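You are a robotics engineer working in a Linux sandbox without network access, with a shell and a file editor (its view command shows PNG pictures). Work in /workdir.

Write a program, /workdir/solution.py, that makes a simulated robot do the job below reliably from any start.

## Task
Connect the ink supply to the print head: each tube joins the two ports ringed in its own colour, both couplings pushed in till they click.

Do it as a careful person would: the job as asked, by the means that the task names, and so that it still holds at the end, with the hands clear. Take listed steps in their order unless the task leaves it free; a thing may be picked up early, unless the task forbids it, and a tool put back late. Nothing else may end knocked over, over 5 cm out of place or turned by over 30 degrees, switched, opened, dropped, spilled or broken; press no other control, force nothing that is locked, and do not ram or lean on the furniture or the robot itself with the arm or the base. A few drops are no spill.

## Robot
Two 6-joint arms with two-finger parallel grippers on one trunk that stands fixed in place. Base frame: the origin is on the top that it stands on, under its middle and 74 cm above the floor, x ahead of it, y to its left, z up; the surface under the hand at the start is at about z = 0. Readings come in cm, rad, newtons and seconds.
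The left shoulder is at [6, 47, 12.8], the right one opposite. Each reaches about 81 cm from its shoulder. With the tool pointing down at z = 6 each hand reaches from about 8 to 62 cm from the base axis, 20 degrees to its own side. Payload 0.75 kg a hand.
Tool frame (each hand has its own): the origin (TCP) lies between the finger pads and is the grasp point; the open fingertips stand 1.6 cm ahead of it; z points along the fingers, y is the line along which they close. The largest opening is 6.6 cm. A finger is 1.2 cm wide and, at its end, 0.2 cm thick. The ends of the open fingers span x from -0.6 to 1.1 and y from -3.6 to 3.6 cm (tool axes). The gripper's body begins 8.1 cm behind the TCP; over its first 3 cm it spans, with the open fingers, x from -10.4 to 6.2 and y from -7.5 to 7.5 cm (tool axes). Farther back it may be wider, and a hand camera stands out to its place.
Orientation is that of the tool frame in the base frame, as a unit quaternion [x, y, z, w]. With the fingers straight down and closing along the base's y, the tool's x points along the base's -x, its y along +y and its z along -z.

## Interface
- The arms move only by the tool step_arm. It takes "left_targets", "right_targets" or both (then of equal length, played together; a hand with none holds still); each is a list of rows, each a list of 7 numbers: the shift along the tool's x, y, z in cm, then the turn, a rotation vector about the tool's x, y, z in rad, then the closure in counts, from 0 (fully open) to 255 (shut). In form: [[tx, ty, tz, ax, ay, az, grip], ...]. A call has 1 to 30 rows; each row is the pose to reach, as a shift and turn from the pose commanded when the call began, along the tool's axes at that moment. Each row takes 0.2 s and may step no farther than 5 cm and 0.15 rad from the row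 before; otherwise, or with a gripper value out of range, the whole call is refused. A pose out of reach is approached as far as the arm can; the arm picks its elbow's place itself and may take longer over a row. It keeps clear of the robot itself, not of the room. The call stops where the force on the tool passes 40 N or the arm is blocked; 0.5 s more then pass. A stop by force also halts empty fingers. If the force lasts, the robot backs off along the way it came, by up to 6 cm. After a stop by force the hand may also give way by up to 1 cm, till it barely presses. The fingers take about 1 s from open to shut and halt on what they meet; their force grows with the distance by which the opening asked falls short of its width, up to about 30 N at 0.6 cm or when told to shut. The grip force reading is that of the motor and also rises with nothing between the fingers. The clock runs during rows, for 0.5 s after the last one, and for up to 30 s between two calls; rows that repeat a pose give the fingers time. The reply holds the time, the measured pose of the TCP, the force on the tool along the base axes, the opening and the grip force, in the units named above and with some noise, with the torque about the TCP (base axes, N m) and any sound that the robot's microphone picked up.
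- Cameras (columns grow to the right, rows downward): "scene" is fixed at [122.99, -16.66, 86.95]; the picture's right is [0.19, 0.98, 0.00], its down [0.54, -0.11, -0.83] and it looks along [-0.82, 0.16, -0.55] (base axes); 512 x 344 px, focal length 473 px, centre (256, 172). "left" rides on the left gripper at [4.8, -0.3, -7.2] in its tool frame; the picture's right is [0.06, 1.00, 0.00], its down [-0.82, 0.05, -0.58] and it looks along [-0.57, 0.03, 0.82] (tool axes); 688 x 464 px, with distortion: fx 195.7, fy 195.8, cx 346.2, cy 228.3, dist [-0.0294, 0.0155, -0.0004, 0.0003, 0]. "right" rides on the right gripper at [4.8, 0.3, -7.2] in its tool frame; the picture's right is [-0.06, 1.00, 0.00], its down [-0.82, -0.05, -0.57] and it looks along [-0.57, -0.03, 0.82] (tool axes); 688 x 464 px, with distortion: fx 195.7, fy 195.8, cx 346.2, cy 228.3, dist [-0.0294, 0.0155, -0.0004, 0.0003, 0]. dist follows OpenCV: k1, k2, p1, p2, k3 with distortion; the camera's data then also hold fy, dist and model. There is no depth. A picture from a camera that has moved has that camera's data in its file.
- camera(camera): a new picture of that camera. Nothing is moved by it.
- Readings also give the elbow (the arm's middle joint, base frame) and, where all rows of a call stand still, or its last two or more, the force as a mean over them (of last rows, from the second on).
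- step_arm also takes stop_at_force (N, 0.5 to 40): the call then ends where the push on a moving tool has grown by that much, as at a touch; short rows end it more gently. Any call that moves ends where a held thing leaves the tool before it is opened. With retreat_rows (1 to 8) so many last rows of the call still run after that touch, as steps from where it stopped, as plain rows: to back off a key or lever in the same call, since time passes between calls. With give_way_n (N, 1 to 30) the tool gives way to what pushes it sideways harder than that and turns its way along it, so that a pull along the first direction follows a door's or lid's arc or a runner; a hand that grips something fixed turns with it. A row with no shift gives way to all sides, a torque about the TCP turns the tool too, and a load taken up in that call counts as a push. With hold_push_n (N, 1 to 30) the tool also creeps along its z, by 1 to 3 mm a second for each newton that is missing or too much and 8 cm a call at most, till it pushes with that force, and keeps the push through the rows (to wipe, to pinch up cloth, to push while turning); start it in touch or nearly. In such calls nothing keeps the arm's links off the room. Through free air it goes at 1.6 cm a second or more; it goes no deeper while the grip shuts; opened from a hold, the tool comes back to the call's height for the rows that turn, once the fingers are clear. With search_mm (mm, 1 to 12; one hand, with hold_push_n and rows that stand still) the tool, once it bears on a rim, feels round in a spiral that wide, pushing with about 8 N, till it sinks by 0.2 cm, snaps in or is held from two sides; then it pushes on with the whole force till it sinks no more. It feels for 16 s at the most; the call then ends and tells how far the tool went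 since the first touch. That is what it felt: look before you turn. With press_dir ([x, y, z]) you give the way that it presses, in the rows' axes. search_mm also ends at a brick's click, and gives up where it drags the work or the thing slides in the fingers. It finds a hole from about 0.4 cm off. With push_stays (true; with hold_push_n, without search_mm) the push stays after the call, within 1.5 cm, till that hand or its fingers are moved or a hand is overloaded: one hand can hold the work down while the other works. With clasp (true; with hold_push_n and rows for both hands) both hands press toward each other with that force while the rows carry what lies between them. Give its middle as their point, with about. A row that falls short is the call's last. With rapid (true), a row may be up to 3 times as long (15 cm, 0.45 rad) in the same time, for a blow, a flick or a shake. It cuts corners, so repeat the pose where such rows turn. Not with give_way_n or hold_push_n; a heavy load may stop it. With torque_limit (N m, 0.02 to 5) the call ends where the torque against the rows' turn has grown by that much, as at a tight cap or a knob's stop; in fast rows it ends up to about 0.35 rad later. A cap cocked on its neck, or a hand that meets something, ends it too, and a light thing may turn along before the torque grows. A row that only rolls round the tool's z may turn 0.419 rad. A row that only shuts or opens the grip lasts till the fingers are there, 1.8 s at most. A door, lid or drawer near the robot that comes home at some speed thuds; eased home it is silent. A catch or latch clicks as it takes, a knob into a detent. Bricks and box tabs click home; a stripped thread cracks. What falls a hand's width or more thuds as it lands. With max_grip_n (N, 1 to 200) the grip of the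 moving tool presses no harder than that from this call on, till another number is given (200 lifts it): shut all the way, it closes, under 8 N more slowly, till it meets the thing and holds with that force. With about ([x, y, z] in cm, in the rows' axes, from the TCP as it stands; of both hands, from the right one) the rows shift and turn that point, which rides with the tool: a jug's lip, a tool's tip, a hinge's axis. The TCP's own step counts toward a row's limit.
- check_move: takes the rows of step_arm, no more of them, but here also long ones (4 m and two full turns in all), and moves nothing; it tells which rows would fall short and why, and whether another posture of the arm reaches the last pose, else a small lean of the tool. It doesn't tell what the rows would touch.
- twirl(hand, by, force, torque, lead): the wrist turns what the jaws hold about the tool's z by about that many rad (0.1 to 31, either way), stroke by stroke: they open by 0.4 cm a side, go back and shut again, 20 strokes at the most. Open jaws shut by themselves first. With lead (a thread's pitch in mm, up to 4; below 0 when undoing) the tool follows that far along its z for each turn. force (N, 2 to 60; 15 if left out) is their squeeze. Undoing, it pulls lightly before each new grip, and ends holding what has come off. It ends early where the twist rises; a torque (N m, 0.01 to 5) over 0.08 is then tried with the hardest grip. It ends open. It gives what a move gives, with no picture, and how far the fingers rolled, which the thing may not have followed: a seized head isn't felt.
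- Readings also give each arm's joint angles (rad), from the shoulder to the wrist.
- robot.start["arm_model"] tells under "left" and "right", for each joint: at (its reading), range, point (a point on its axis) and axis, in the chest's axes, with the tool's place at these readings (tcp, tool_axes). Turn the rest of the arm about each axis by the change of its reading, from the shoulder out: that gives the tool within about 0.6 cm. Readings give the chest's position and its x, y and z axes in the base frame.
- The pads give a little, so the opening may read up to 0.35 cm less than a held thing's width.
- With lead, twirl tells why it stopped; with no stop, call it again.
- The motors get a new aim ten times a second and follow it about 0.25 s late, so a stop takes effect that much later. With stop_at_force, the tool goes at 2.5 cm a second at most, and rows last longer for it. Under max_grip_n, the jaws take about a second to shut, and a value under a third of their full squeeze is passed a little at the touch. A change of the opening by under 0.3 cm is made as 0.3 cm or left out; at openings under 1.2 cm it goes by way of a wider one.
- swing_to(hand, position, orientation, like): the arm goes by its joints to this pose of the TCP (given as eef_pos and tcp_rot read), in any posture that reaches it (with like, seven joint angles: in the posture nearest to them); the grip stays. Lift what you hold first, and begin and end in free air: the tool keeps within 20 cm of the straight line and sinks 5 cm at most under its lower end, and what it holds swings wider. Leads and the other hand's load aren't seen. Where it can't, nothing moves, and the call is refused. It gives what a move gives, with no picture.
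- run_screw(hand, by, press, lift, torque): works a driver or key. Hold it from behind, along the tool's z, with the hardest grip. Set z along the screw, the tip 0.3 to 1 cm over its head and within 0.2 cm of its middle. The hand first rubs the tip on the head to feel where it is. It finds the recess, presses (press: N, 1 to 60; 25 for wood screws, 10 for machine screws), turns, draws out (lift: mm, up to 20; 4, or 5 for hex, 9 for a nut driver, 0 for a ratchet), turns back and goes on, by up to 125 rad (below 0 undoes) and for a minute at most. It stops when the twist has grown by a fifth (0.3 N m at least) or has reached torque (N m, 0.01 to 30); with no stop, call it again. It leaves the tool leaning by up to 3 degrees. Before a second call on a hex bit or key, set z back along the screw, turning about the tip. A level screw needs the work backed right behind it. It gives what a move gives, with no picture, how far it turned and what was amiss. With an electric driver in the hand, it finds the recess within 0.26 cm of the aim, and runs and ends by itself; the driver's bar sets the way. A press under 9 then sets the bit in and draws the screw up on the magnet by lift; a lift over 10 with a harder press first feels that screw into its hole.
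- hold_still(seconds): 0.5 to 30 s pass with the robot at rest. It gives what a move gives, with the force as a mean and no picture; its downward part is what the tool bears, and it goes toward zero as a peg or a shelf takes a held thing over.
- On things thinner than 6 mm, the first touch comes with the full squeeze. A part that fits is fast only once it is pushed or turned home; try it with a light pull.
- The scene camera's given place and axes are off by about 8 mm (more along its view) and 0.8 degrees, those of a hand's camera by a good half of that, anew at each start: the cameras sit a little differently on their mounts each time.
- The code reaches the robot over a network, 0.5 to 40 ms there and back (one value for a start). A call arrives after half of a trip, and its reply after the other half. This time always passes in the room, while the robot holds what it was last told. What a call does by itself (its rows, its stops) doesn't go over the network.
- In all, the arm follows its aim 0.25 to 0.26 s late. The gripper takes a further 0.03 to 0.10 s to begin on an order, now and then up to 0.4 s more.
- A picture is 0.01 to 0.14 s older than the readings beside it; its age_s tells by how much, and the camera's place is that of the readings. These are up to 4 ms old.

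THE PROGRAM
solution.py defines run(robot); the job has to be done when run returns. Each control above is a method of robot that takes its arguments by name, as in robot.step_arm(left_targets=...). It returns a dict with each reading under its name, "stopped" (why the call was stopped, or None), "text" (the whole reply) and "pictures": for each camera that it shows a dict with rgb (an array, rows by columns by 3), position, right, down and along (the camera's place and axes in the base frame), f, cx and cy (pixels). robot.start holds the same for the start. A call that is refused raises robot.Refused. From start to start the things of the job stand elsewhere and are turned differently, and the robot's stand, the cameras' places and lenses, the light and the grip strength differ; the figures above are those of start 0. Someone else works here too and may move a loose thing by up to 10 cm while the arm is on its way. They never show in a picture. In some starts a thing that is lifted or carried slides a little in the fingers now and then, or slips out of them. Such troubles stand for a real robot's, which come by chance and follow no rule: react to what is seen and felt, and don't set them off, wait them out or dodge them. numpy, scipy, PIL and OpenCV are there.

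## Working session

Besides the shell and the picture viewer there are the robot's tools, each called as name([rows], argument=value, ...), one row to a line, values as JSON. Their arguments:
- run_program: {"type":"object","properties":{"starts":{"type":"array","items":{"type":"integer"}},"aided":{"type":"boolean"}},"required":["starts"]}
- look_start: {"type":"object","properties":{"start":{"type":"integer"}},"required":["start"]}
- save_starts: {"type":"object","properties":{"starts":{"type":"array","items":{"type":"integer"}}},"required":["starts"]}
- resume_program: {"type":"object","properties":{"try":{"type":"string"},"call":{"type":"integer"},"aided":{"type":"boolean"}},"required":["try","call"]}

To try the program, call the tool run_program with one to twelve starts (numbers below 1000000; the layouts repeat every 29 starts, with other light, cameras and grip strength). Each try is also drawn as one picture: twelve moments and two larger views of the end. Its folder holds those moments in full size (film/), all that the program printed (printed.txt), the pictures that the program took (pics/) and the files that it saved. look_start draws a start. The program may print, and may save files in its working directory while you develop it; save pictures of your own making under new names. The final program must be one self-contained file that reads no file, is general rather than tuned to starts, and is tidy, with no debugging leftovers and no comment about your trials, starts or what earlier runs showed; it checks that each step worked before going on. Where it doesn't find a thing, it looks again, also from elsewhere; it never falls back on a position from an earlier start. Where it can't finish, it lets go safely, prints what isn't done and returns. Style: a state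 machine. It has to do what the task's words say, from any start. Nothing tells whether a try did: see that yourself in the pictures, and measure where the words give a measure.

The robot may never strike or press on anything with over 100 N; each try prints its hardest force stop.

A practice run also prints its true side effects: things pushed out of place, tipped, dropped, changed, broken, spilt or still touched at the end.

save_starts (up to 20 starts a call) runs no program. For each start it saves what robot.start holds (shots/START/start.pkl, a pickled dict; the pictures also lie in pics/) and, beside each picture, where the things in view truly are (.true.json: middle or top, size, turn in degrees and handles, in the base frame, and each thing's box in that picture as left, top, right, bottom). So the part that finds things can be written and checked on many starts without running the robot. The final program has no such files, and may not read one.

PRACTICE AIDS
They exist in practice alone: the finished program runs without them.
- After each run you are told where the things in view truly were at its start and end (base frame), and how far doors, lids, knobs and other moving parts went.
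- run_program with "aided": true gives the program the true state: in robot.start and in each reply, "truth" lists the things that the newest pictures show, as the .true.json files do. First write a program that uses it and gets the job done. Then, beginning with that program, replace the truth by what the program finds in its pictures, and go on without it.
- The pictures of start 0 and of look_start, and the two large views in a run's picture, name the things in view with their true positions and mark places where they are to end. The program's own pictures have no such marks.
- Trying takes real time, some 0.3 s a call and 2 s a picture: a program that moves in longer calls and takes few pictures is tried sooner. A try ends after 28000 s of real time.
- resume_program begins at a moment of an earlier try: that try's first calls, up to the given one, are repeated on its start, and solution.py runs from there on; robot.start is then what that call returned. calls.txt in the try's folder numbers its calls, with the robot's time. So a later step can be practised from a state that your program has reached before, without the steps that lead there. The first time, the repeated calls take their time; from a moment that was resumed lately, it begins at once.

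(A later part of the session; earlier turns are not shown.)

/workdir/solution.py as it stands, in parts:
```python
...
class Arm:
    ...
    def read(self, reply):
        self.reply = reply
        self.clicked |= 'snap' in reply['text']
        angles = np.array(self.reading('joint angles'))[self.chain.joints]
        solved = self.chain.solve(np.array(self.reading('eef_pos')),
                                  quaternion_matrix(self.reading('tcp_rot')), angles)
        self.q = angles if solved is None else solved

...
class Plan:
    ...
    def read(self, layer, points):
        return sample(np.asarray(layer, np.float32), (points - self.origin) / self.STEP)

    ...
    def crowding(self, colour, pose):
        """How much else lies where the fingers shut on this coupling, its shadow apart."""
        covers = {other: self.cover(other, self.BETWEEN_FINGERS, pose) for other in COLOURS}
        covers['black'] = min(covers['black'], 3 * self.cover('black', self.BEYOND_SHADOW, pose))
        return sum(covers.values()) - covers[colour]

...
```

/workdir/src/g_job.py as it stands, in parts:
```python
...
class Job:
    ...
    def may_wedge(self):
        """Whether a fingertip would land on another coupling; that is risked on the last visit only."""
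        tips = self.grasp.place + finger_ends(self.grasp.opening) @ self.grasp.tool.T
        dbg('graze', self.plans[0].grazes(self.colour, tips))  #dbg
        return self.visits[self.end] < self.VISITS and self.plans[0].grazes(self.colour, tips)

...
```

View /workdir/v/m2.png

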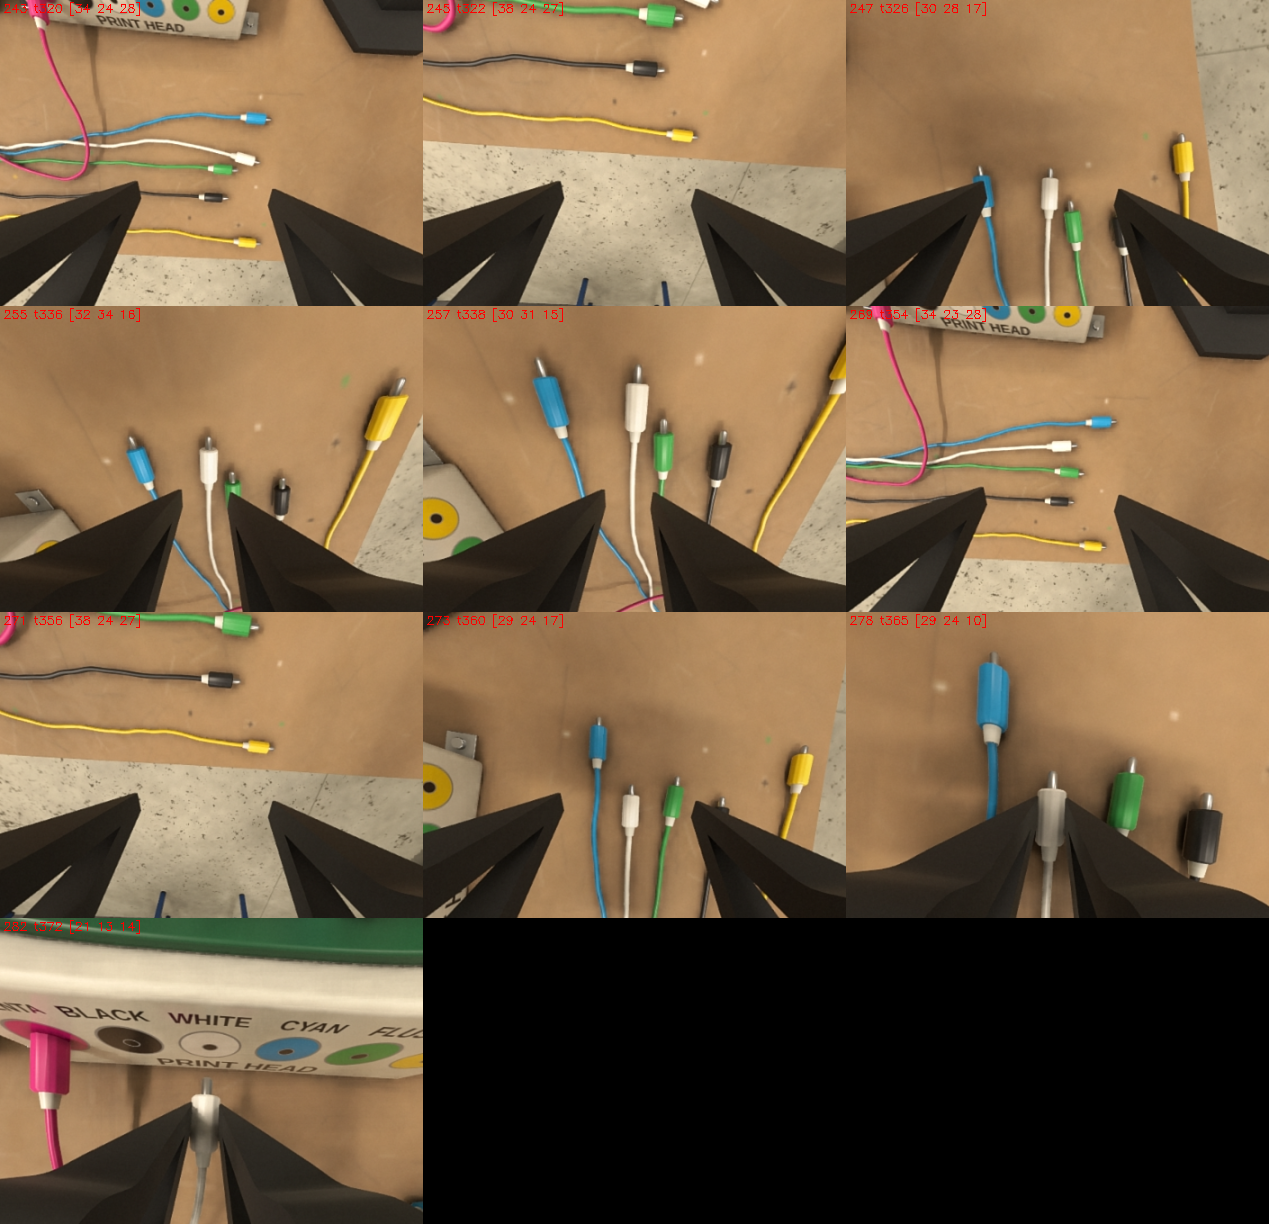

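View /workdir/v/m3.png

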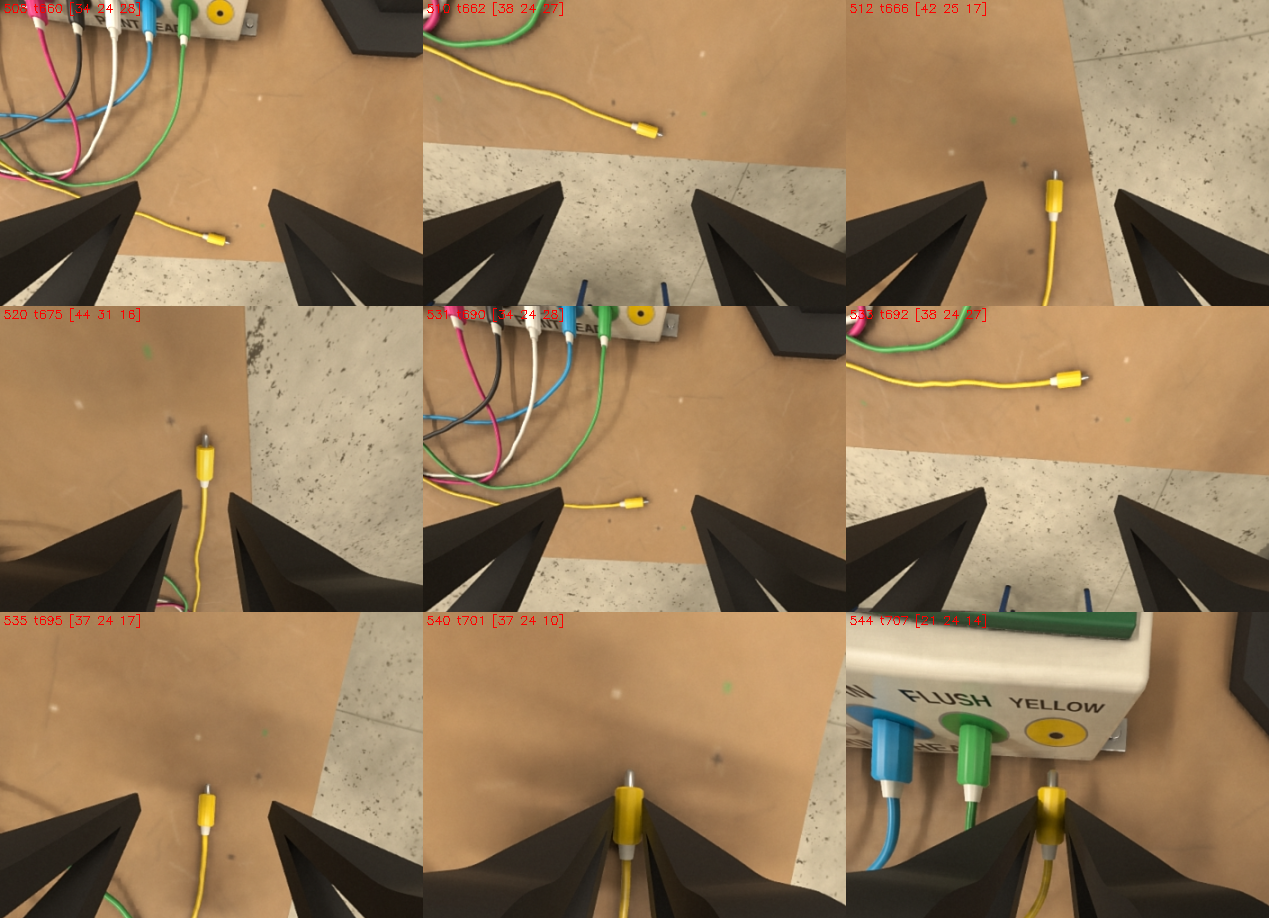

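```bash
cd /workdir; cat src/g_job.py | sed -n 1,440p
```

```text
# ---------------------------------------------------------------- the job

class Job:
    """The state machine.  Each state is a method that returns the next one.

    Setting up, for each arm:  begin, find_ports, calibrate, feel_table; then make_order.
    For each end of a tube:    choose, find, pick, grip, carry, enter, push, release.
    If it lies badly:          shift, tug or defer, and find it anew.
    If it jams or slips out:   back_out, lay_back or lost.
    If a step fails outright:  recover.
    At the end:                check_ports, reseat if need be, finish.
    """

    VISITS, LOOKS_PER_VISIT, RESEATS, SHORT_STOPS, FAULTS = 3, 7, 4, 5, 8
    VIEWPOINTS = ((33, 16, 17), (30, 12, 14), (30, 21, 14), (35, 20, 18), (35, 8, 16))
    # Each push: its force, the depth that the tip must have reached, and the degrees to rock through.
    PUSHES = ((8, -0.2, (0, 0)), (10, 0.0, (0, 0)), (12, 0.05, (0, 0)), (14, 0.18, (0, 0)),
              (13, 0.28, (2, 4, 6, 6)), (13, 0.28, (3, 0, -2, -4, -6, -6)))
    AROUND = patch((-2.7, 2.4), (0.15, 2.0), 0.3)
    BEHIND = patch((-7.0, -3.0), (0.15, 0.5), 0.3)

    def __init__(self, robot):
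        self.arms = {side: Arm(robot, side) for side in SIDES}
        self.room = Room(self.arms.values())
        self.viewpoints = {side: 2 * list(self.VIEWPOINTS) for side in SIDES}
        self.eyes, self.pitches = {}, Row.PITCHES
        # What has been seen.  An end is a pair (side, colour).
        self.plans, self.lying, self.edges = [], {}, {}
        self.port_error = {side: np.zeros(3) for side in SIDES}
        # What is to be done, and what has been tried.
        self.to_clear, self.order, self.clearing = [], [], False
        self.rescued, self.deferred, self.unchecked, self.felt = set(), set(), set(), set()
        self.visits, self.reseats, self.stopped_short = (collections.Counter() for _ in range(3))
        self.tugged, self.faults = collections.defaultdict(list), 0
        # The end in hand.
        self.side, self.colour, self.looks = 'right', None, 0
        self.pose = self.grasp = self.port = self.held = self.held_axis = None
        self.aims, self.aside, self.pitch, self.face = [], np.zeros(2), 0.0, 0.0
        self.gap, self.latched = 0.0, False

    def run(self):
        state = self.begin
        while state:
            dbg('STATE', state.__name__, self.side, self.colour)  #dbg
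            try:
                state = state()
            except (self.arm.robot.Refused, ArithmeticError, ValueError, cv2.error) as fault:
                print(f'The step {state.__name__} failed: {fault}')
                self.faults += 1
                state = self.recover if self.faults <= self.FAULTS else None
        for side, colour in itertools.product(SIDES, COLOURS):
            if (side, colour) not in self.room.home:
                print(f'Not done: the {colour} tube is not connected on the {side}.')

    # ------------------------------------------------------------ the arm at work

    @property
    def arm(self):
        return self.arms[self.side]

    @property
    def eye(self):
        return self.eyes[self.side]

    @property
    def row(self):
        return self.room.rows[self.side]

    @property
    def other_side(self):
        return 'left' if self.side == 'right' else 'right'

    @property
    def end(self):
        return self.side, self.colour

    def travel(self, place, tool, height=11.0):
        """Moves up, over and down to the pose by a way that is clear; tells whether it got there."""
        arm, place = self.arm, np.asarray(place, float)
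        here, turn = arm.pose()
        opening = max(arm.reading('opening'), OPEN * (arm.grip == 0))
        face = max([row.middle[0] for row in self.room.rows.values()], default=0)
        best = None
        for out, top in ((0, height), (9, height), (14, height), (9, 7), (19, height + 5), (0, 0)):
            ways = [(np.maximum(p, [face + out, -np.inf, top]), r) for p, r in ((here, turn), (place, tool))]
            poses = [way for way, end in zip(ways, (here, place)) if np.linalg.norm(way[0] - end) > 0.8]
            postures = arm.route(poses + [(place, tool)])
            if postures is None:
                continue
            gaps = [self.room.clearance(arm, q, opening) for q in [arm.q] + postures]
            spare = min(gaps) - min(1.5, gaps[0], gaps[-1]) + 0.1
            if best is None or spare > best[0]:
                best = spare, min(gaps), postures
            if spare >= 0:
                break
        if best is None or (best[0] < 0 and best[1] < 0.4):
            dbg('NO WAY', place, best and best[:2])  #dbg
            return False
        return not arm.follow(best[2])

    def park(self):
        self.arm.want_opening(OPEN)
        foot = self.arm.chain.points[0]
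        return self.travel([foot[0] + 24, foot[1] - 3 * self.arm.sign, 22], hand_axes(np.pi, 0.35))

    def take_turn(self, side):
        if side != self.side:
            self.park()
            self.side, self.plans = side, []

    # ------------------------------------------------------------ looking

    def look_down(self):
        plan = Plan(self.eye.look(), self.eye.fingers, self.room)
        self.plans.insert(0, plan)
        return plan

    def survey(self, across=24.0):
        """Looks at the near and the far half of the table; notes and gives the couplings there."""
        self.arm.want_opening(OPEN)
        plans = []
        for out, lean in ((19.5, 0.44), (27, 0.0)):
            place = [self.row.middle[0] + out, across * self.arm.sign, 19]
            if self.travel(place, hand_axes(np.pi, lean)):
                plans.append(self.look_down())
        seen = {(self.side, colour): self.loose_end(plans, colour) for colour in COLOURS}
        seen = {end: pose for end, pose in seen.items() if pose is not None and end not in self.room.home}
        self.lying.update(seen)
        return seen

    def other_port(self, colour):
        """The port that holds the other end of this tube, if that is home."""
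        home = (self.other_side, colour) in self.room.home
        return self.room.rows[self.other_side].port(colour) if home else None

    def loose_end(self, plans, colour):
        """The pose of the coupling of this colour that this arm is to take, if it is in view."""
        port, found = self.other_port(colour), []
        for plan in plans:
            for likeness, pose in plan.couplings(colour):
                if port is None:
                    mine = self.arm.sign * pose[1] > -2
                else:
                    pixel = plan.view.pixels(port + BODY_HALF * self.row.out)
                    mine = apart(plan.view.on_plane(pixel, UP * BODY_RADIUS, UP), pose) > 4
                if mine:
                    found.append((likeness + 0.01 * self.arm.sign * pose[1], pose))
        return max(found, key=lambda item: item[0], default=(0, None))[1]

    def clutter(self, zone, poses):
        """The share of the zone about each pose that other tubes cover; unseen places count some."""
        points = laid(zone, poses)
        amount = np.full(points.shape[:-1], 0.2)
        for plan in reversed(self.plans):
            others, seen = plan.clutter(self.colour, points)
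            amount[seen] = others[seen]
        return amount.mean(-1)

    def hover(self, sighted):
        """Hovers over the grasp and sets it by the poses sighted from there; False if that fails."""
        for _ in range(3):
            if not self.travel(*self.grasp.above(Grasp.HOVER)):
                return False
            poses = sighted(self.look_down())
            if not len(poses):
                return False
            change = poses[0] - self.grasp.pose
            dbg('close', poses[0], change, self.plans[0].crowding(self.colour, poses[0]))  #dbg
            self.grasp = self.grasp.moved(poses[0])
            if self.grasp.clearance(self.arm, self.room) < 0.4:
                return False
            if np.linalg.norm(change[:2]) < 2 and abs(wrapped(change[2])) < 0.35:
                return True
        return False

    def near_couplings(self, plan):
        poses = [pose for _, pose in plan.couplings(self.colour) if apart(pose, self.grasp.pose) < 11]
        if poses:
            self.pose = self.lying[self.end] = poses[0]
        return poses

    def near_stretches(self, plan):
        poses = plan.stretches(self.colour)
        poses[:, 2] = self.grasp.pose[2] + wrapped(2 * (poses[:, 2] - self.grasp.pose[2])) / 2
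        return poses[np.argsort(apart(poses, self.grasp.pose))]

    # ------------------------------------------------------------ planning

    def workable(self, pose, margin):
        """Whether the coupling can be taken there in the way that suits the ports."""
        return Grasp(pose).clearance(self.arm, self.room) > margin

    def outward(self, poses):
        """How far out on this arm's side of the two boxes the poses lie."""
        return self.arm.sign * (poses[..., 1] - np.mean([row.middle[1] for row in self.room.rows.values()]))

    def covered(self, poses, margin=0.0):
        """Which poses will have tubes hanging over them by the time that this one's turn comes."""
        return self.room.under_tubes(poses, self.side, margin, self.order[:self.order.index(self.colour)])

    def in_the_way(self, pose):
        """Whether tubes that are connected before this one may come to lie on or over the coupling."""
        between_boxes = self.outward(pose) < 19 and pose[0] - self.row.middle[0] < 24
        return self.colour != self.order[0] and (between_boxes or self.covered(pose, -1.0))

    def on_brink(self, end):
        return self.lying[end][0] > self.edges[end[0]] - 2

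    def rank(self, end):
        """Of a tube's two ends, one that a drag may draw under the connected tubes goes first."""
        side, colour = end
        exposed = end in self.lying and self.room.under_tubes(self.lying[end], side, 5.0)
        return self.visits[end], self.order.index(colour), not exposed, side != self.side

    def upright_grasp(self, pose, kind, lead=0.0):
        """The most upright grasp that can take the thing at this pose, or None."""
        slants = list(itertools.product((0, 15, -15, 30), (0, 8, 16, 24)))
        if kind == 'tube':
            # Fingertips that slant both ways meet a tube with their corners only, and lose it.
            slants = [(lean, roll) for lean, roll in slants if abs(lean) + roll < 32] + [(0, 28), (0, 32)]
        styles = [(lean, way * roll, flipped) for (lean, roll), way, flipped
                  in itertools.product(slants, (1, -1), (False, True)) if roll or way > 0]
        for lean, roll, flipped in sorted(styles, key=lambda s: 0.7 * abs(s[0]) + abs(s[1]) + 3 * s[2]):
            grasp = Grasp(pose, kind, np.radians(lean), np.radians(roll), flipped, lead)
            if grasp.clearance(self.arm, self.room) > 0.65:
                return grasp
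        return None

    def overhung(self, zone, pose):
        """Whether the last picture shows a connected tube that hangs over the zone about the pose."""
        return (self.room.under_tubes(pose, self.side, 1.8)
                and any(self.plans[0].cover(colour, zone, pose) > 0.03
                        for _, colour in self.room.home if colour != self.colour))

    def may_wedge(self):
        """Whether a fingertip would land on another coupling; that is risked on the last visit only."""
        tips = self.grasp.place + finger_ends(self.grasp.opening) @ self.grasp.tool.T
        dbg('graze', self.plans[0].grazes(self.colour, tips))  #dbg
        return self.visits[self.end] < self.VISITS and self.plans[0].grazes(self.colour, tips)

    def loose_riders(self):
        """The tubes, not yet connected on this side, that the last picture shows lying on this one."""
        return [colour for colour in self.plans[0].riders(self.colour, self.pose)
                if (self.side, colour) not in self.room.home]

    def free_spot(self, grasp, least_move):
        """The grasp moved so that the coupling lies well in a clear place, or None."""
        pose, now = grasp.pose, grasp.coupling[:2]
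        anchor = pose[:2] - 16 * level(pose[2])[:2]
        out, across = np.meshgrid(np.arange(8, 27.5, 0.4), np.arange(6, 40, 1.0))
        spots = np.column_stack([self.row.middle[0] + out.ravel(), self.arm.sign * across.ravel()])
        ends = np.column_stack([spots, np.arctan2(*(spots - anchor).T[::-1])])
        poses = np.column_stack([laid(np.array([[-grasp.lead, 0]]), ends)[:, 0], ends[:, 2]])
        spans, moves = apart(poses, anchor), apart(poses, pose)
        margins = self.edges[self.side] - spots[:, 0]
        costs = (30 * self.clutter(self.AROUND, ends) + 5 * self.clutter(self.BEHIND, ends)
                 + 0.04 * moves + 0.1 * np.abs(self.outward(ends) - 26) + 0.15 * (7 - margins).clip(0)
                 + 0.2 * (14 - spans).clip(0) + 1.5 * (np.abs(wrapped(poses[:, 2] - pose[2])) - 0.7).clip(0)
                 + 0.7 * self.covered(ends, 2.5) + 0.7 * self.covered(ends))
        # A tube that is drawn far outward sweeps the others toward the table's edge.
        costs += 0.25 * (spots[:, 0] - now[0] - 13).clip(0)
        fit = (moves >= least_move) & (moves < 24) & (margins > 4) & ~self.room.under_tubes(ends, self.side)
        port, far_end = self.other_port(self.colour), self.lying.get((self.other_side, self.colour))
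        if port is not None:
            far_end = port + 5 * self.row.out
            fit &= apart(spots, far_end) < max(TUBE_LENGTH - 6, apart(now, far_end))
        elif far_end is not None:
            reach = max(TUBE_LENGTH + 4, apart(now, far_end)) + max(-self.outward(far_end) - 24, 0)
            costs += 0.25 * (apart(spots, far_end) - reach).clip(0)
        for i in np.flatnonzero(fit)[np.argsort(costs[fit])][:400]:
            if self.workable(ends[i], 2.0) and grasp.moved(poses[i]).clearance(self.arm, self.room) > 1:
                dbg('spot', ends[i], costs[i])  #dbg
                return grasp.moved(poses[i])
        return None

    def farther_spot(self, grasp):
        """The grasp on a tube moved away from its coupling, so as to haul that along; or None."""
        poses = grasp.pose + np.array(list(itertools.product(range(-12, 13), range(-12, 13), [0])))
        moves, gains = apart(poses, grasp.pose), apart(poses, self.pose) - apart(grasp.pose, self.pose)
        costs = np.abs(gains - 10) + 0.3 * moves + 10 * self.clutter(self.AROUND * 0.6, poses)
        fit = ((moves > 5) & (poses[:, 0] > self.row.middle[0] + 12.5)
               & (poses[:, 0] < self.edges[self.side] - 4))
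        port = self.other_port(self.colour)
        if port is not None:
            far_end = port + 5 * self.row.out
            fit &= apart(poses, far_end) < apart(grasp.pose, far_end) + 1
        spots = (Grasp(pose, 'tube', 0.0, 0.0, grasp.flipped) for pose in poses[fit][np.argsort(costs[fit])])
        return next((spot for spot in spots if spot.clearance(self.arm, self.room) > 1), None)

    # ------------------------------------------------------------ taking and putting

    def touch_down(self, grasp):
        """Lowers the fingertips till they touch; gives how far above the table they stopped."""
        arm = self.arm
        arm.go(grasp.above(2.0), grasp.above(arm.floor + 0.55))
        postures = [arm.posture(*grasp.above(arm.floor + height)) for height in np.arange(0.4, -0.85, -0.15)]
        if all(q is not None for q in postures):
            lead = arm.lead(postures[0], postures[-1], arm.aim - arm.q)
            arm.send([q + lead for q in postures], stop_at_force=6)
        height = (arm.pose()[0] - grasp.place)[2]
        dbg('touch', arm.pose()[0] - grasp.place, arm.reply['stopped'] and arm.reply['stopped'][:70], arm.reading('contact_force'))  #dbg
        return height

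    def come_down(self, grasp):
        """Lowers the fingertips to the grasp, making up for what the joints' friction holds back."""
        arm, height = self.arm, self.arm.floor
        arm.go(grasp.above(2.0), grasp.above(height + 0.4))
        for _ in range(3):
            arm.go(grasp.above(height), free=False)
            excess = (arm.pose()[0] - grasp.place)[2] - arm.floor
            dbg('down', excess)  #dbg
            bearing = arm.reading('contact_force')[2] > 9
            if excess < 0.15 or bearing:
                break
            height -= min(excess, 0.4)

    def shut(self, aim):
        self.arm.want_opening(0)
        self.arm.send([aim] * 3)
        self.arm.set_opening(0)

    def take(self, grasp):
        """Comes down and shuts the fingers; gives the width that they hold and their height."""
        arm = self.arm
        arm.want_opening(grasp.opening)
        if grasp.kind == 'shallow':
            self.come_down(grasp)
        else:
            height = self.touch_down(grasp)
            short = height > arm.floor + 0.6
            self.stopped_short[self.side] = self.stopped_short[self.side] + 1 if short else 0
        if grasp.kind == 'tube':
            # The lower of two slanted fingers has to stay on the table while they shut.
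            arm.go(grasp.above(height - 0.15 - grasp.opening / 2 * abs(grasp.tool[2, 1])), free=False)
        self.shut(arm.ease_off() if grasp.kind == 'deep' else arm.aim)
        dbg('took', (arm.pose()[0] - grasp.place)[2] - arm.floor, arm.reading('opening'), arm.reading('grip_force'), arm.pose()[0] - grasp.place)  #dbg
        return arm.reading('opening'), (arm.pose()[0] - grasp.place)[2] - arm.floor

    def lift(self):
        """Lifts what is held, drawing a stem out from under any tube that lies across it."""
        place, tool = self.arm.pose()
        up, back = self.grasp.up, -level(self.grasp.pose[2]) * (self.grasp.kind != 'tube')
        for way in (3.0, 1.5, 0.0):
            if self.grasp.moved(self.grasp.pose + way * back).clearance(self.arm, self.room) > 0.6:
                break
        self.arm.go((place + 0.8 * up, tool), (place + 1.8 * up + 0.8 * way * back, tool),
                    (place + 5 * up + way * back, tool))

    def move_aside(self, spot, least_width, most_width):
        """Takes what lies under the hand and, if it has the right width, lays it on the spot."""
        if least_width < self.take(self.grasp)[0] < most_width:
            self.lift()
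            self.put_down(spot)
        else:
            self.let_go(self.grasp.up)

    def holding(self):
        return 0.95 < self.arm.reading('opening') < 1.6

    def let_go(self, up=UP):
        self.arm.set_opening(2.4)
        place, tool = self.arm.pose()
        self.arm.go((place + 5 * up, tool))

    def put_down(self, spot):
        if self.travel(*spot.above(2.5), height=6.5) and self.arm.reading('opening') > 0.05:
            self.arm.go(spot.above(self.arm.floor + 0.2))
        dbg('put', self.arm.reading('opening'))  #dbg
        self.let_go(spot.up)
        self.lying[self.end] = spot.coupling

    # ------------------------------------------------------------ at the port

    def aimed(self, depth, aside=(0, 0), pitch=0.0):
        """The tool's pose with the stem's tip so deep in the port, and so far aside of it."""
        lean = np.arctan2(self.held_axis[2], self.held_axis[0])
        tool = hand_axes(self.row.place[2] + np.pi, lean + self.pitch + pitch)
        tip = self.port + self.row.axes @ [-depth, *aside]
        return tip - tool @ (self.held + STEM_END * self.held_axis), tool

    def in_hand(self):
        """The held coupling's middle and the way that it points."""
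        place, tool = self.arm.pose()
        return place + tool @ self.held, tool @ self.held_axis

    def off_port(self):
        """The tip's depth in the port and its distance aside of it (along the row, up)."""
        middle, ahead = self.in_hand()
        out, *aside = (middle + STEM_END * ahead - self.port) @ self.row.axes
        return -out, np.array(aside)

    def depth(self):
        """The tip's depth in the port, counted from the face where that has been felt."""
        return self.off_port()[0] - self.face

    def sight_port(self, view):
        """Takes the port's place and the coupling's seat in the fingers from the view."""
        self.face = 0.0
        sighting = sight_row(view, self.row, 0.15)
        if sighting:
            seen, port = sighting[0], self.row.port(self.colour)
            error = view.place + view.axes @ seen.axes.T @ (port - seen.place) - port
            self.port = port + error * [0.5, 1.0, 0.5] + self.port_error[self.side]
        slide = front_edge(view, *self.in_hand())
        if slide is not None:
            self.held = self.held + slide * self.held_axis
        dbg('sight', sighting and error, slide, *self.off_port(), self.arm.reading('opening'), truth_of(self.colour, self.port))  #dbg

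    def shove(self, force, rocks=(0, 0)):
        """Presses along the port's axis, rocking up and down about the tip by these degrees."""
        arm = self.arm
        depth, aside = self.off_port()
        postures = [arm.posture(*self.aimed(depth, aside, np.radians(rock))) for rock in rocks]
        aims = [arm.pressing(q, self.port, -force * self.row.out) for q in postures if q is not None]
        if aims:
            arm.send([(arm.aim + aims[0]) / 2] + aims)
        dbg('shove', force, *self.off_port(), np.degrees(rotation_vector(arm.pose()[1] @ self.aimed(0)[1].T)), arm.reading('contact_force'), 'SNAP' * ('snap' in arm.reply['text']), (arm.reply['stopped'] or '')[:60], truth_now(self))  #dbg

    def feel_round(self, radius):
        """Slides the lightly pressed tip round a small circle, for it to drop into the hole."""
        arm, depth = self.arm, self.off_port()[0]
        angles = self.arm.sign * np.pi / 2 + np.arange(9) * np.pi / 4
        asides = [self.aside, *(self.aside + radius * np.column_stack([np.sin(angles), np.cos(angles)]))]
        aims = []
        for before, aside in zip(asides, asides[1:]):
            q = arm.posture(*self.aimed(depth, aside))
            if q is not None:
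                aims.append(arm.pressing(q, self.port, -4.5 * self.row.out,
                                         self.row.axes @ [0, *(aside - before)]))
        arm.send(aims)
        dbg('round', radius, *self.off_port(), truth_now(self))  #dbg

    def relax(self):
        self.arm.send([(self.arm.aim + self.arm.ease_off()) / 2, self.arm.ease_off()])

    # ------------------------------------------------------------ states

    def begin(self):
```

```bash
cd /workdir; sed -n 440,846p src/g_job.py
```

```text
    def begin(self):
        """The right arm makes room for the left one."""
        self.take_turn('left')
        return self.find_ports

    def find_ports(self):
        """The arm looks for its row of ports, each time from another place."""
        arm, places = self.arm, self.viewpoints[self.side]
        if not places:
            print(f'The ports on the {self.side} were not found.')
            return self.finish
        self.room.rows.pop(self.side, None)
        arm.offset = np.zeros(6)
        arm.want_opening(OPEN)
        eye = self.eyes[self.side] = Eye(arm)
        self.travel(np.array(places.pop(0)) * [1, arm.sign, 1], hand_axes(np.pi))
        view = eye.look()
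        eye.row = find_row(view, arm.sign, self.pitches)
        if not (eye.row and eye.note(view, 1.0)):
            self.pitches = Row.PITCHES
            return self.find_ports
        eye.fit()
        self.room.rows[self.side] = eye.row
        return self.calibrate

    def calibrate(self):
        """The arm learns its own errors from views of the rings; all but one of them have to agree."""
        arm, eye, row, views, misfits = self.arm, self.eye, self.row, [], 0
        for out, along, z, turn in ((17, -7, 14, 0), (13, 3, 11, -0.7), (10, 8, 9, -0.2), (13, 4, 7, -1.0),
                                    (8, -8, 8, 0), (13, -6, 7, 0.9), (6.5, 6, 7, 0), (18, 6, 19, 0)):
            place = row.middle + row.axes @ [out, along * arm.sign, z - PORT_HEIGHT]
            if misfits < 2 and self.travel(place, hand_axes(np.pi + turn * arm.sign), height=0):
                views.append(eye.look())
                if eye.note(views[-1], 1.0):
                    eye.fit()
                    dbg('calib', len(eye.sightings), eye.misfit)  #dbg
                    if eye.misfit >= 2:
                        misfits += 1
                        eye.sightings.pop()
                        eye.fit()
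        if len(eye.sightings) < 5 or misfits > 1:
            self.pitches = [pitch for pitch in Row.PITCHES if pitch != row.pitch]
            return self.find_ports
        eye.find_fingers(views)
        eye.fit()
        dbg('calib', len(eye.sightings), np.degrees(arm.offset), eye.mount[:3], row.place, eye.misfit)  #dbg
        return self.feel_table

    def feel_table(self):
        """Notes where the couplings lie, where the table ends and at what reading it is met."""
        arm, heights = self.arm, []
        self.survey()
        self.edges[self.side] = max([plan.table_end() for plan in self.plans], default=np.inf)
        dbg('table', self.edges)  #dbg
        for out in (12, 22):
            wish = np.array([self.row.middle[0] + out, 20 * arm.sign, arm.sign * np.pi / 2])
            poses = wish + np.array(list(itertools.product(np.arange(-3, 3.1, 0.5), range(-12, 21), [0])))
            costs = (self.clutter(patch((-1.2, 1.2), (0.3, 1.5), 0.3), poses)
                     + 0.001 * apart(poses, wish))
            grasp = Grasp(poses[costs.argmin()], 'tube', 0.0)
            arm.want_opening(grasp.opening)
            if self.travel(*grasp.above(3), height=5):
                heights.append(self.touch_down(grasp))
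                arm.go(grasp.above(5))
        arm.floor = min(np.mean(heights), min(heights) + 0.1) if heights else 0.0
        if self.other_side in self.room.rows:
            return self.make_order
        self.take_turn(self.other_side)
        self.pitches = Row.PITCHES
        return self.find_ports

    def make_order(self):
        """The tube nearest to the boxes goes first; before that, ill-placed ends are moved."""
        def out(end):
            pose = self.lying.get(end)
            return 15 if pose is None else pose[0] - self.room.rows[end[0]].middle[0]

        self.order = sorted(COLOURS, key=lambda colour: sum(out((side, colour)) for side in SIDES))
        middle = np.mean([row.middle[1] for row in self.room.rows.values()])
        self.to_clear = sorted((end for end in itertools.product(SIDES, COLOURS) if end not in self.lying
                                or out(end) < 12 or abs(self.lying[end][1] - middle) < 19),
                               key=lambda end: (end[0] != self.side, -out(end)))
        dbg('order', self.to_clear, self.order, self.lying)  #dbg
        return self.choose

    def choose(self):
        """Chooses the next end; one that may fall off the table is moved before all else."""
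        for end in sorted(set(self.lying) - self.room.home - self.rescued):
            if self.on_brink(end):
                self.rescued.add(end)
                self.to_clear.insert(0, end)
        self.clearing = bool(self.to_clear)
        if self.clearing:
            side, self.colour = self.to_clear.pop(0)
        else:
            ends = [end for end in itertools.product(SIDES, COLOURS)
                    if end not in self.room.home and self.visits[end] < self.VISITS]
            if not ends:
                return self.check_ports
            side, self.colour = min(ends, key=self.rank)
            self.visits[side, self.colour] += 1
        self.take_turn(side)
        self.looks = 0
        return self.find

    def find(self):
        """Looks for the coupling and decides how to get at it."""
        self.looks += 1
        if self.looks > self.LOOKS_PER_VISIT:
            return self.choose
        if self.stopped_short[self.side] >= self.SHORT_STOPS:
            print(f'The {self.side} fingertips no longer get down to the table; something clings to them.')
            return self.finish
        self.plans, self.felt, self.port = [], set(), None
        for across in (24, 11, 36):
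            self.pose = self.survey(across).get(self.end)
            if self.pose is not None:
                break
        else:
            return self.tug
        dbg('found', self.pose)  #dbg
        if not self.workable(self.pose, 1.0):
            return self.shift
        if self.clearing:
            ill_placed = self.in_the_way(self.pose) or self.on_brink(self.end)
            return self.shift if ill_placed and self.looks < 3 else self.choose
        return self.pick

    def shift(self):
        """Takes the coupling by its upper half, clear of other tubes, and moves it to a free spot."""
        self.grasp = self.upright_grasp(self.pose, 'shallow')
        if self.grasp is None or self.looks % 3 == 0:
            return self.tug
        if not self.hover(self.near_couplings):
            return self.find if self.looks % 2 else self.tug
        dbg('style', np.degrees(self.grasp.style[1:3]), self.grasp.style[3])  #dbg
        hemmed_in = self.plans[0].crowding(self.colour, self.pose) > 0.38
        if (hemmed_in and self.looks % 3 == 1) or self.may_wedge():
            return self.tug
        if self.looks < 5 and self.overhung(self.AROUND, self.pose):
            return self.tug
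        spot = self.free_spot(self.grasp, 1.5 * self.looks)
        if spot is None:
            return self.tug
        self.move_aside(spot, 1.12, 2.0)
        return self.find

    def tug(self):
        """Draws a coupling that is hidden or out of reach into the open by its tube."""
        goal, tried = self.lying.get(self.end, self.row.port(self.colour))[:2], self.tugged[self.end]
        if len(tried) > 1 and len(self.plans) < 4:
            self.survey(11)
        poses = np.vstack([np.zeros((0, 3))] + [plan.stretches(self.colour) for plan in self.plans])
        poses = poses[apart(poses, goal) > 3.8]
        behind = apart(poses, goal)
        if not len(poses):
            return self.find
        toward = goal - poses[:, :2] + [0, 3 * self.arm.sign]
        poses[:, 2] += np.pi * (np.cos(poses[:, 2] - np.arctan2(toward[:, 1], toward[:, 0])) < 0)
        costs = (np.interp(behind, [3.5, 12, 40], [0, 8.5, 13]) + 80 * self.clutter(self.AROUND * 0.6, poses)
                 + 2 * (self.row.middle[0] + 4 - poses[:, 0]).clip(0)
                 + 0.3 * (-self.arm.sign * poses[:, 1]).clip(0) + 3 * self.room.under_tubes(poses, self.side))
        for spot in tried:
            costs += np.interp(apart(poses, spot), [1.3, 2, 6], [6, 3, 0])
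        for _ in range(40):
            i = costs.argmin()
            self.grasp = self.upright_grasp(poses[i], 'tube', 0.9 * min(behind[i], 10))
            if self.grasp:
                break
            costs[apart(poses, poses[i]) < 0.9] = np.inf
        else:
            return self.find
        dbg('tug', self.grasp.pose, np.degrees(self.grasp.style[1:3]), self.grasp.style[3])  #dbg
        tried.append(poses[i, :2])
        if (not self.hover(self.near_stretches) or self.overhung(self.AROUND * 0.7, self.grasp.pose)
                or self.may_wedge()):
            return self.find
        far_off = behind[i] > 12 and self.pose is not None
        spot = self.farther_spot(self.grasp) if far_off else self.free_spot(self.grasp, 5.0)
        dbg('haul', far_off and spot and spot.pose)  #dbg
        if spot is not None:
            self.move_aside(spot, 0.05, 0.45)
        return self.find

    def pick(self):
        """Hovers over the coupling and sees whether it lies free."""
        self.grasp = Grasp(self.pose)
        if not self.hover(self.near_couplings):
            return self.find if self.looks % 2 else self.tug
        if self.end not in self.deferred and self.loose_riders():
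            return self.defer
        choosy = self.looks < 5
        if choosy and self.overhung(self.AROUND, self.pose):
            return self.tug
        # A tube that is squeezed in with the coupling may spring out and jolt the hand.
        last_resort = not choosy and self.visits[self.end] == self.VISITS
        crowded = self.plans[0].crowding(self.colour, self.pose) > (0.04 if choosy else 0.08)
        if (crowded and not last_resort) or self.may_wedge():
            return self.shift
        return self.grip

    def grip(self):
        """Takes the coupling deep between the fingers and notes how it sits there."""
        width, height = self.take(self.grasp)
        if not 1.0 < width < 1.6 or (self.looks < 5 and (width > 1.36 or height > 0.18)):
            self.let_go()
            return self.shift if width > 1.0 or self.looks % 2 == 0 else self.find
        place, tool = self.arm.pose()
        heading, dip = np.arctan2(tool[1, 0], tool[0, 0]), LEAN - self.grasp.lean
        middle = place + level(heading) * ((np.r_[self.grasp.pose[:2], 0] - place) @ level(heading))
        # The camera and the fingertips differ on where the table is; take the middle way.
        table = 0.05 + 0.5 * min(place[2] - self.grasp.place[2], self.arm.floor)
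        middle[2] = table + BODY_RADIUS * np.cos(dip) + BODY_HALF * np.sin(dip)
        view, ahead = self.eye.look(), hand_axes(heading, -dip)[:, 0]
        middle += ahead * (front_edge(view, middle, ahead) or 0)
        # A tube that rises behind it tips a coupling on its nose; the hand has to tip with it.
        seen_dip = np.clip(dip + 1.2 * stem_dip(view, middle, ahead), 0, LEAN)
        dbg('dip', np.degrees(dip), np.degrees(seen_dip))  #dbg
        if abs(seen_dip - dip) > (0.11 if dip else 0.18) and self.looks <= self.LOOKS_PER_VISIT:
            self.let_go()
            self.looks += 1
            self.grasp = Grasp([*middle[:2], heading], lean=LEAN - seen_dip)
            return self.grip if self.grasp.clearance(self.arm, self.room) > 0.6 else self.shift
        self.held = tool.T @ (middle - place) * [1, 0, 1]
        self.held_axis = tool.T @ ahead * [1, 0, 1]
        dbg('held', self.held, self.held_axis, truth_of(self.colour, middle))  #dbg
        self.lift()
        return self.carry

    def defer(self):
        """Lets the tube that lies on this one go first, so that it is not dragged along."""
        rider = self.loose_riders()[0]
        self.order.sort(key=lambda colour: colour != rider)
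        self.deferred.add(self.end)
        self.visits[self.end] -= 1
        return self.choose

    def carry(self):
        """Brings the coupling before its port and aims anew from there."""
        self.port = self.row.port(self.colour) + self.port_error[self.side]
        self.pitch, self.latched, self.arm.clicked = 0.0, False, False
        arrived = self.holding() and self.travel(*self.aimed(-3.2, (0, 1.2)), height=8)
        if not self.holding():
            return self.lost
        if not arrived:
            return self.lay_back
        self.arm.go(self.aimed(-1.6))
        self.sight_port(self.eye.look())
        self.aims = [(0, 0), (0, 0.45), (0, -0.45), (0, 0.9)]
        return self.enter

    def enter(self):
        """Feels for the hole with the stem's tip, at the next place that is to be tried."""
        if not self.aims:
            return self.lay_back
        self.aside = np.array(self.aims.pop(0))
        arm = self.arm
        if self.off_port()[0] > -1.0:
            arm.go(self.aimed(-1.3, self.aside))
        for depth in (-0.7, -0.45, -0.25):
            arm.go(self.aimed(depth, self.aside))
            dbg('near', *self.off_port(), arm.trail.T.ravel() * 1e3)  #dbg
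            if depth > -0.5 and np.abs(self.off_port()[1] - self.aside).max() < 0.06:
                break
        arm.go(self.aimed(0.0, self.aside), free=False)
        for radius in (0, 0.15, 0.3):
            if radius:
                self.feel_round(radius)
            self.shove(6)
            if not self.holding():
                return self.lost
            self.face = np.clip(self.off_port()[0], -0.2, self.face)
            if arm.clicked or self.depth() > 0.15:
                return self.push
        # The depth is too unsure to tell the face from the hole's mouth; a firmer push does.
        return self.push if self.depth() > 0.05 else self.enter

    def push(self):
        """Pushes along the port's axis, rocking about the tip if need be, till it clicks."""
        for force, least_depth, rocks in self.PUSHES:
            if (self.arm.clicked or self.arm.reply['stopped'] or not self.holding()
                    or not least_depth < self.depth() < 1.3):
                break
            self.shove(force, rocks)
            if self.latched and force > 12:
                return self.release
        if self.arm.clicked:
            return self.release
        return self.enter if self.depth() < 0.18 and self.aims else self.back_out

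    def back_out(self):
        """After a jam, draws the stem out and, once in each grip, sets it at another slant."""
        self.eye.look()  #dbg
        # The hand can only get deeper than the port allows if the coupling gives way in the fingers.
        gave_way = self.depth() > 1.05
        self.relax()
        self.arm.go(self.aimed(-1.6, self.aside), free=False)
        if not self.holding():
            return self.lost
        view = self.eye.look()
        self.sight_port(view)
        dbg('dip back', np.degrees(stem_dip(view, *self.in_hand())))  #dbg
        if gave_way or self.pitch or stem_dip(view, *self.in_hand()) > 0.3:
            return self.lay_back
        self.pitch, self.latched = np.copysign(0.12, self.aside[1]), False
        self.aims = [self.aside] + [aim for aim in ((0, 0), (0, 0.3), (0, -0.3)) if aim != tuple(self.aside)]
        return self.enter

    def release(self):
        """Lets go of a coupling that is home."""
        arm = self.arm
        self.relax()
        if self.end not in self.felt:
            depth, aside = self.off_port()
            error = np.clip([LATCHED_DEPTH - depth, *aside], -0.15, 0.15)
            self.port_error[self.side] += 0.4 * self.row.axes @ error
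        self.room.home.add(self.end)
        self.visits[self.other_side, self.colour] = 0
        self.unchecked = set(SIDES)
        arm.set_opening(2.3)
        place, tool = arm.pose()
        arm.go((place + 1.5 * UP + 0.5 * self.row.out, tool), (place + 6 * UP + 3 * self.row.out, tool))
        dbg('HOME', self.end, truth_now(self))  #dbg
        return self.choose

    def lay_back(self):
        """Lays the coupling down again, to take it anew."""
        if self.port is not None and self.off_port()[0] > -3:
            self.arm.go(self.aimed(-3.2, (0, 1.2)))
        spot = self.free_spot(self.grasp, 3.0) or self.grasp
        self.travel(*spot.above(5), height=8)
        self.put_down(spot)
        return self.find

    def lost(self):
        """The coupling has left the fingers."""
        self.lying[self.end] = np.r_[self.arm.pose()[0][:2], 0]
        self.relax()
        self.let_go(UP + 0.4 * self.row.out)
        return self.find

    def check_ports(self):
        """Looks along a row to see that every coupling still sits all the way in its port."""
        if not self.unchecked:
            return self.finish
        self.take_turn(self.side if self.side in self.unchecked else min(self.unchecked))
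        self.arm.want_opening(OPEN)
        # A coupling that lies below its port can pass for one in it, but not from two places.
        gaps = {colour: [] for side, colour in self.room.home if side == self.side}
        for along in (4, -4, 9, -9):
            place = self.row.middle + self.row.axes @ [8.5, along * self.arm.sign, 8]
            if not gaps or not self.travel(place, hand_axes(np.pi)):
                continue
            sighting = sight_row(self.eye.look(), self.row, 0.15)
            for colour in list(gaps) if sighting else ():
                gap = stand_off(sighting[0], self.eye.fingers, self.row, colour)
                gaps[colour] += [] if gap is None else [gap]
                if len(gaps[colour]) > 1 and np.median(gaps[colour]) < 0.12:
                    del gaps[colour]
        dbg('check', {c: np.round(g, 2) for c, g in gaps.items()})  #dbg
        for colour, seen in gaps.items():
            self.colour, self.gap = colour, np.median(seen) if len(seen) > 1 else 0.2
            if len(seen) > 1 or self.end not in self.felt:
                if self.reseats[self.end] < self.RESEATS:
                    return self.reseat
                self.room.home.remove(self.end)
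                self.visits[self.end] = self.VISITS
        self.unchecked.remove(self.side)
        return self.check_ports

    def reseat(self):
        """Feels for a coupling that was not seen to be home, to push it in again."""
        arm, depth = self.arm, LATCHED_DEPTH - self.gap
        self.reseats[self.end] += 1
        self.grasp = Grasp([self.row.middle[0] + 15, 26 * arm.sign, arm.sign * np.pi / 2])
        self.held = self.grasp.tool.T @ (np.r_[self.grasp.pose[:2], BODY_RADIUS] - self.grasp.place)
        self.held_axis = self.grasp.tool.T @ level(self.grasp.pose[2])
        self.port = self.row.port(self.colour) + self.port_error[self.side]
        self.aside, self.pitch, self.face, self.looks = np.zeros(2), 0.0, 0.0, 0
        self.aims, self.latched, arm.clicked = [], self.gap < LATCH_PLAY, False
        arm.want_opening(2.3)
        if not self.travel(*self.aimed(depth, (0, 4))):
            return self.check_ports
        arm.go(self.aimed(depth, (0, 1)), self.aimed(depth))
        self.room.home.remove(self.end)
        self.visits[self.end] = min(self.visits[self.end], self.VISITS - 1)
        self.felt.add(self.end)
        self.shut(arm.ease_off())
        return self.push if self.holding() else self.lost

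    def recover(self):
        """After a refused move or a fit that failed: empties the hand, then goes on or gives up."""
        if self.holding():
            self.lay_back()
        else:
            self.let_go()
        if self.faults == self.FAULTS:
            return self.finish
        return self.choose if self.order else self.find_ports

    def finish(self):
        """Takes the hand clear of the work."""
        self.park()


def run(robot):
    Job(robot).run()
```

```bash
cd /workdir; cat build.sh; ls -ld --time-style=full-iso runs/06[0-3]* runs/05[0-2]* | awk '{print $7, $9}' | cut -c1-8,19- | sort | tail -45; ls runs | sed 's/.*start//' | sort -n | uniq | awk '$1>=7000' | tr '\n' ' '
```

```text
#!/bin/bash
# build.sh dev [limit] | final
cd /workdir
if [ "$1" = final ]; then cat src/*.py | grep -v '#dbg$' > solution.py
else cat src/*.py $3 dev/hook.py | sed "s/^LIMIT=.*/LIMIT=${2:-1500}/" > solution.py; fi
python3 -m py_compile solution.py && wc -l solution.py
00:36:42 runs/050_start7045
00:37:20 runs/050_start7044
00:37:32 runs/050_start7039
00:38:31 runs/050_start7036
00:38:31 runs/050_start7041
00:39:17 runs/050_start7046
00:39:48 runs/050_start7040
00:40:28 runs/050_start7047
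00:41:18 runs/050_start7037
00:41:21 runs/050_start7038
00:42:09 runs/050_start7042
00:44:37 runs/050_start7043
01:12:39 runs/051_start7059
01:12:43 runs/051_start7051
01:12:47 runs/051_start7058
01:13:46 runs/051_start7048
01:14:26 runs/051_start7054
01:14:40 runs/051_start7050
01:16:11 runs/051_start7057
01:16:55 runs/051_start7055
01:16:56 runs/051_start7056
01:17:28 runs/051_start7052
01:20:01 runs/051_start7049
01:21:36 runs/051_start7053
01:42:18 runs/052_start7028
01:45:40 runs/052_start7056
02:56:23 runs/060_start7056
02:58:40 runs/061_start7056
03:19:56 runs/062_start7061
03:20:51 runs/062_start7068
03:21:10 runs/062_start7070
03:21:44 runs/062_start7066
03:22:30 runs/062_start7069
03:23:24 runs/062_start7060
03:23:38 runs/062_start7064
03:23:58 runs/062_start7085
03:27:10 runs/062_start7062
03:28:03 runs/062_start7067
03:28:48 runs/062_start7063
03:29:03 runs/062_start7065
03:59:09 runs/063_start7069
7000 7001 7002 7003 7004 7005 7006 7007 7008 7009 7010 7011 7012 7013 7014 7015 7016 7017 7018 7019 7020 7021 7022 7023 7024 7025 7026 7027 7028 7029 7030 7031 7032 7033 7034 7035 7036 7037 7038 7039 7040 7041 7042 7043 7044 7045 7046 7047 7048 7049 7050 7051 7052 7053 7054 7055 7056 7057 7058 7059 7060 7061 7062 7063 7064 7065 7066 7067 7068 7069 7070 7085 
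```

```bash
cd /workdir; diff -r src src_062 && echo "src == src_062"
python3 - <<'E'
p='src/g_job.py'; s=open(p).read()
old="""        last_resort = not choosy and self.visits[self.end] == self.VISITS
        crowded = self.plans[0].crowding(self.colour, self.pose) > (0.04 if choosy else 0.08)
        if (crowded and not last_resort) or self.may_wedge():
"""
new="""        crowded = self.plans[0].crowding(self.colour, self.pose) > (0.04 if choosy else 0.08)
        if crowded or self.may_wedge():
"""
assert s.count(old)==1
open(p,'w').write(s.replace(old,new))
E
./build.sh final; diff final_062.py solution.py; cp solution.py final_064.py; cp -r src src_064; grep -c dbg solution.py
```

```text
src == src_062
1781 solution.py
1578d1577
<         last_resort = not choosy and self.visits[self.end] == self.VISITS
1580c1579
<         if (crowded and not last_resort) or self.may_wedge():
---
>         if crowded or self.may_wedge():
0
```

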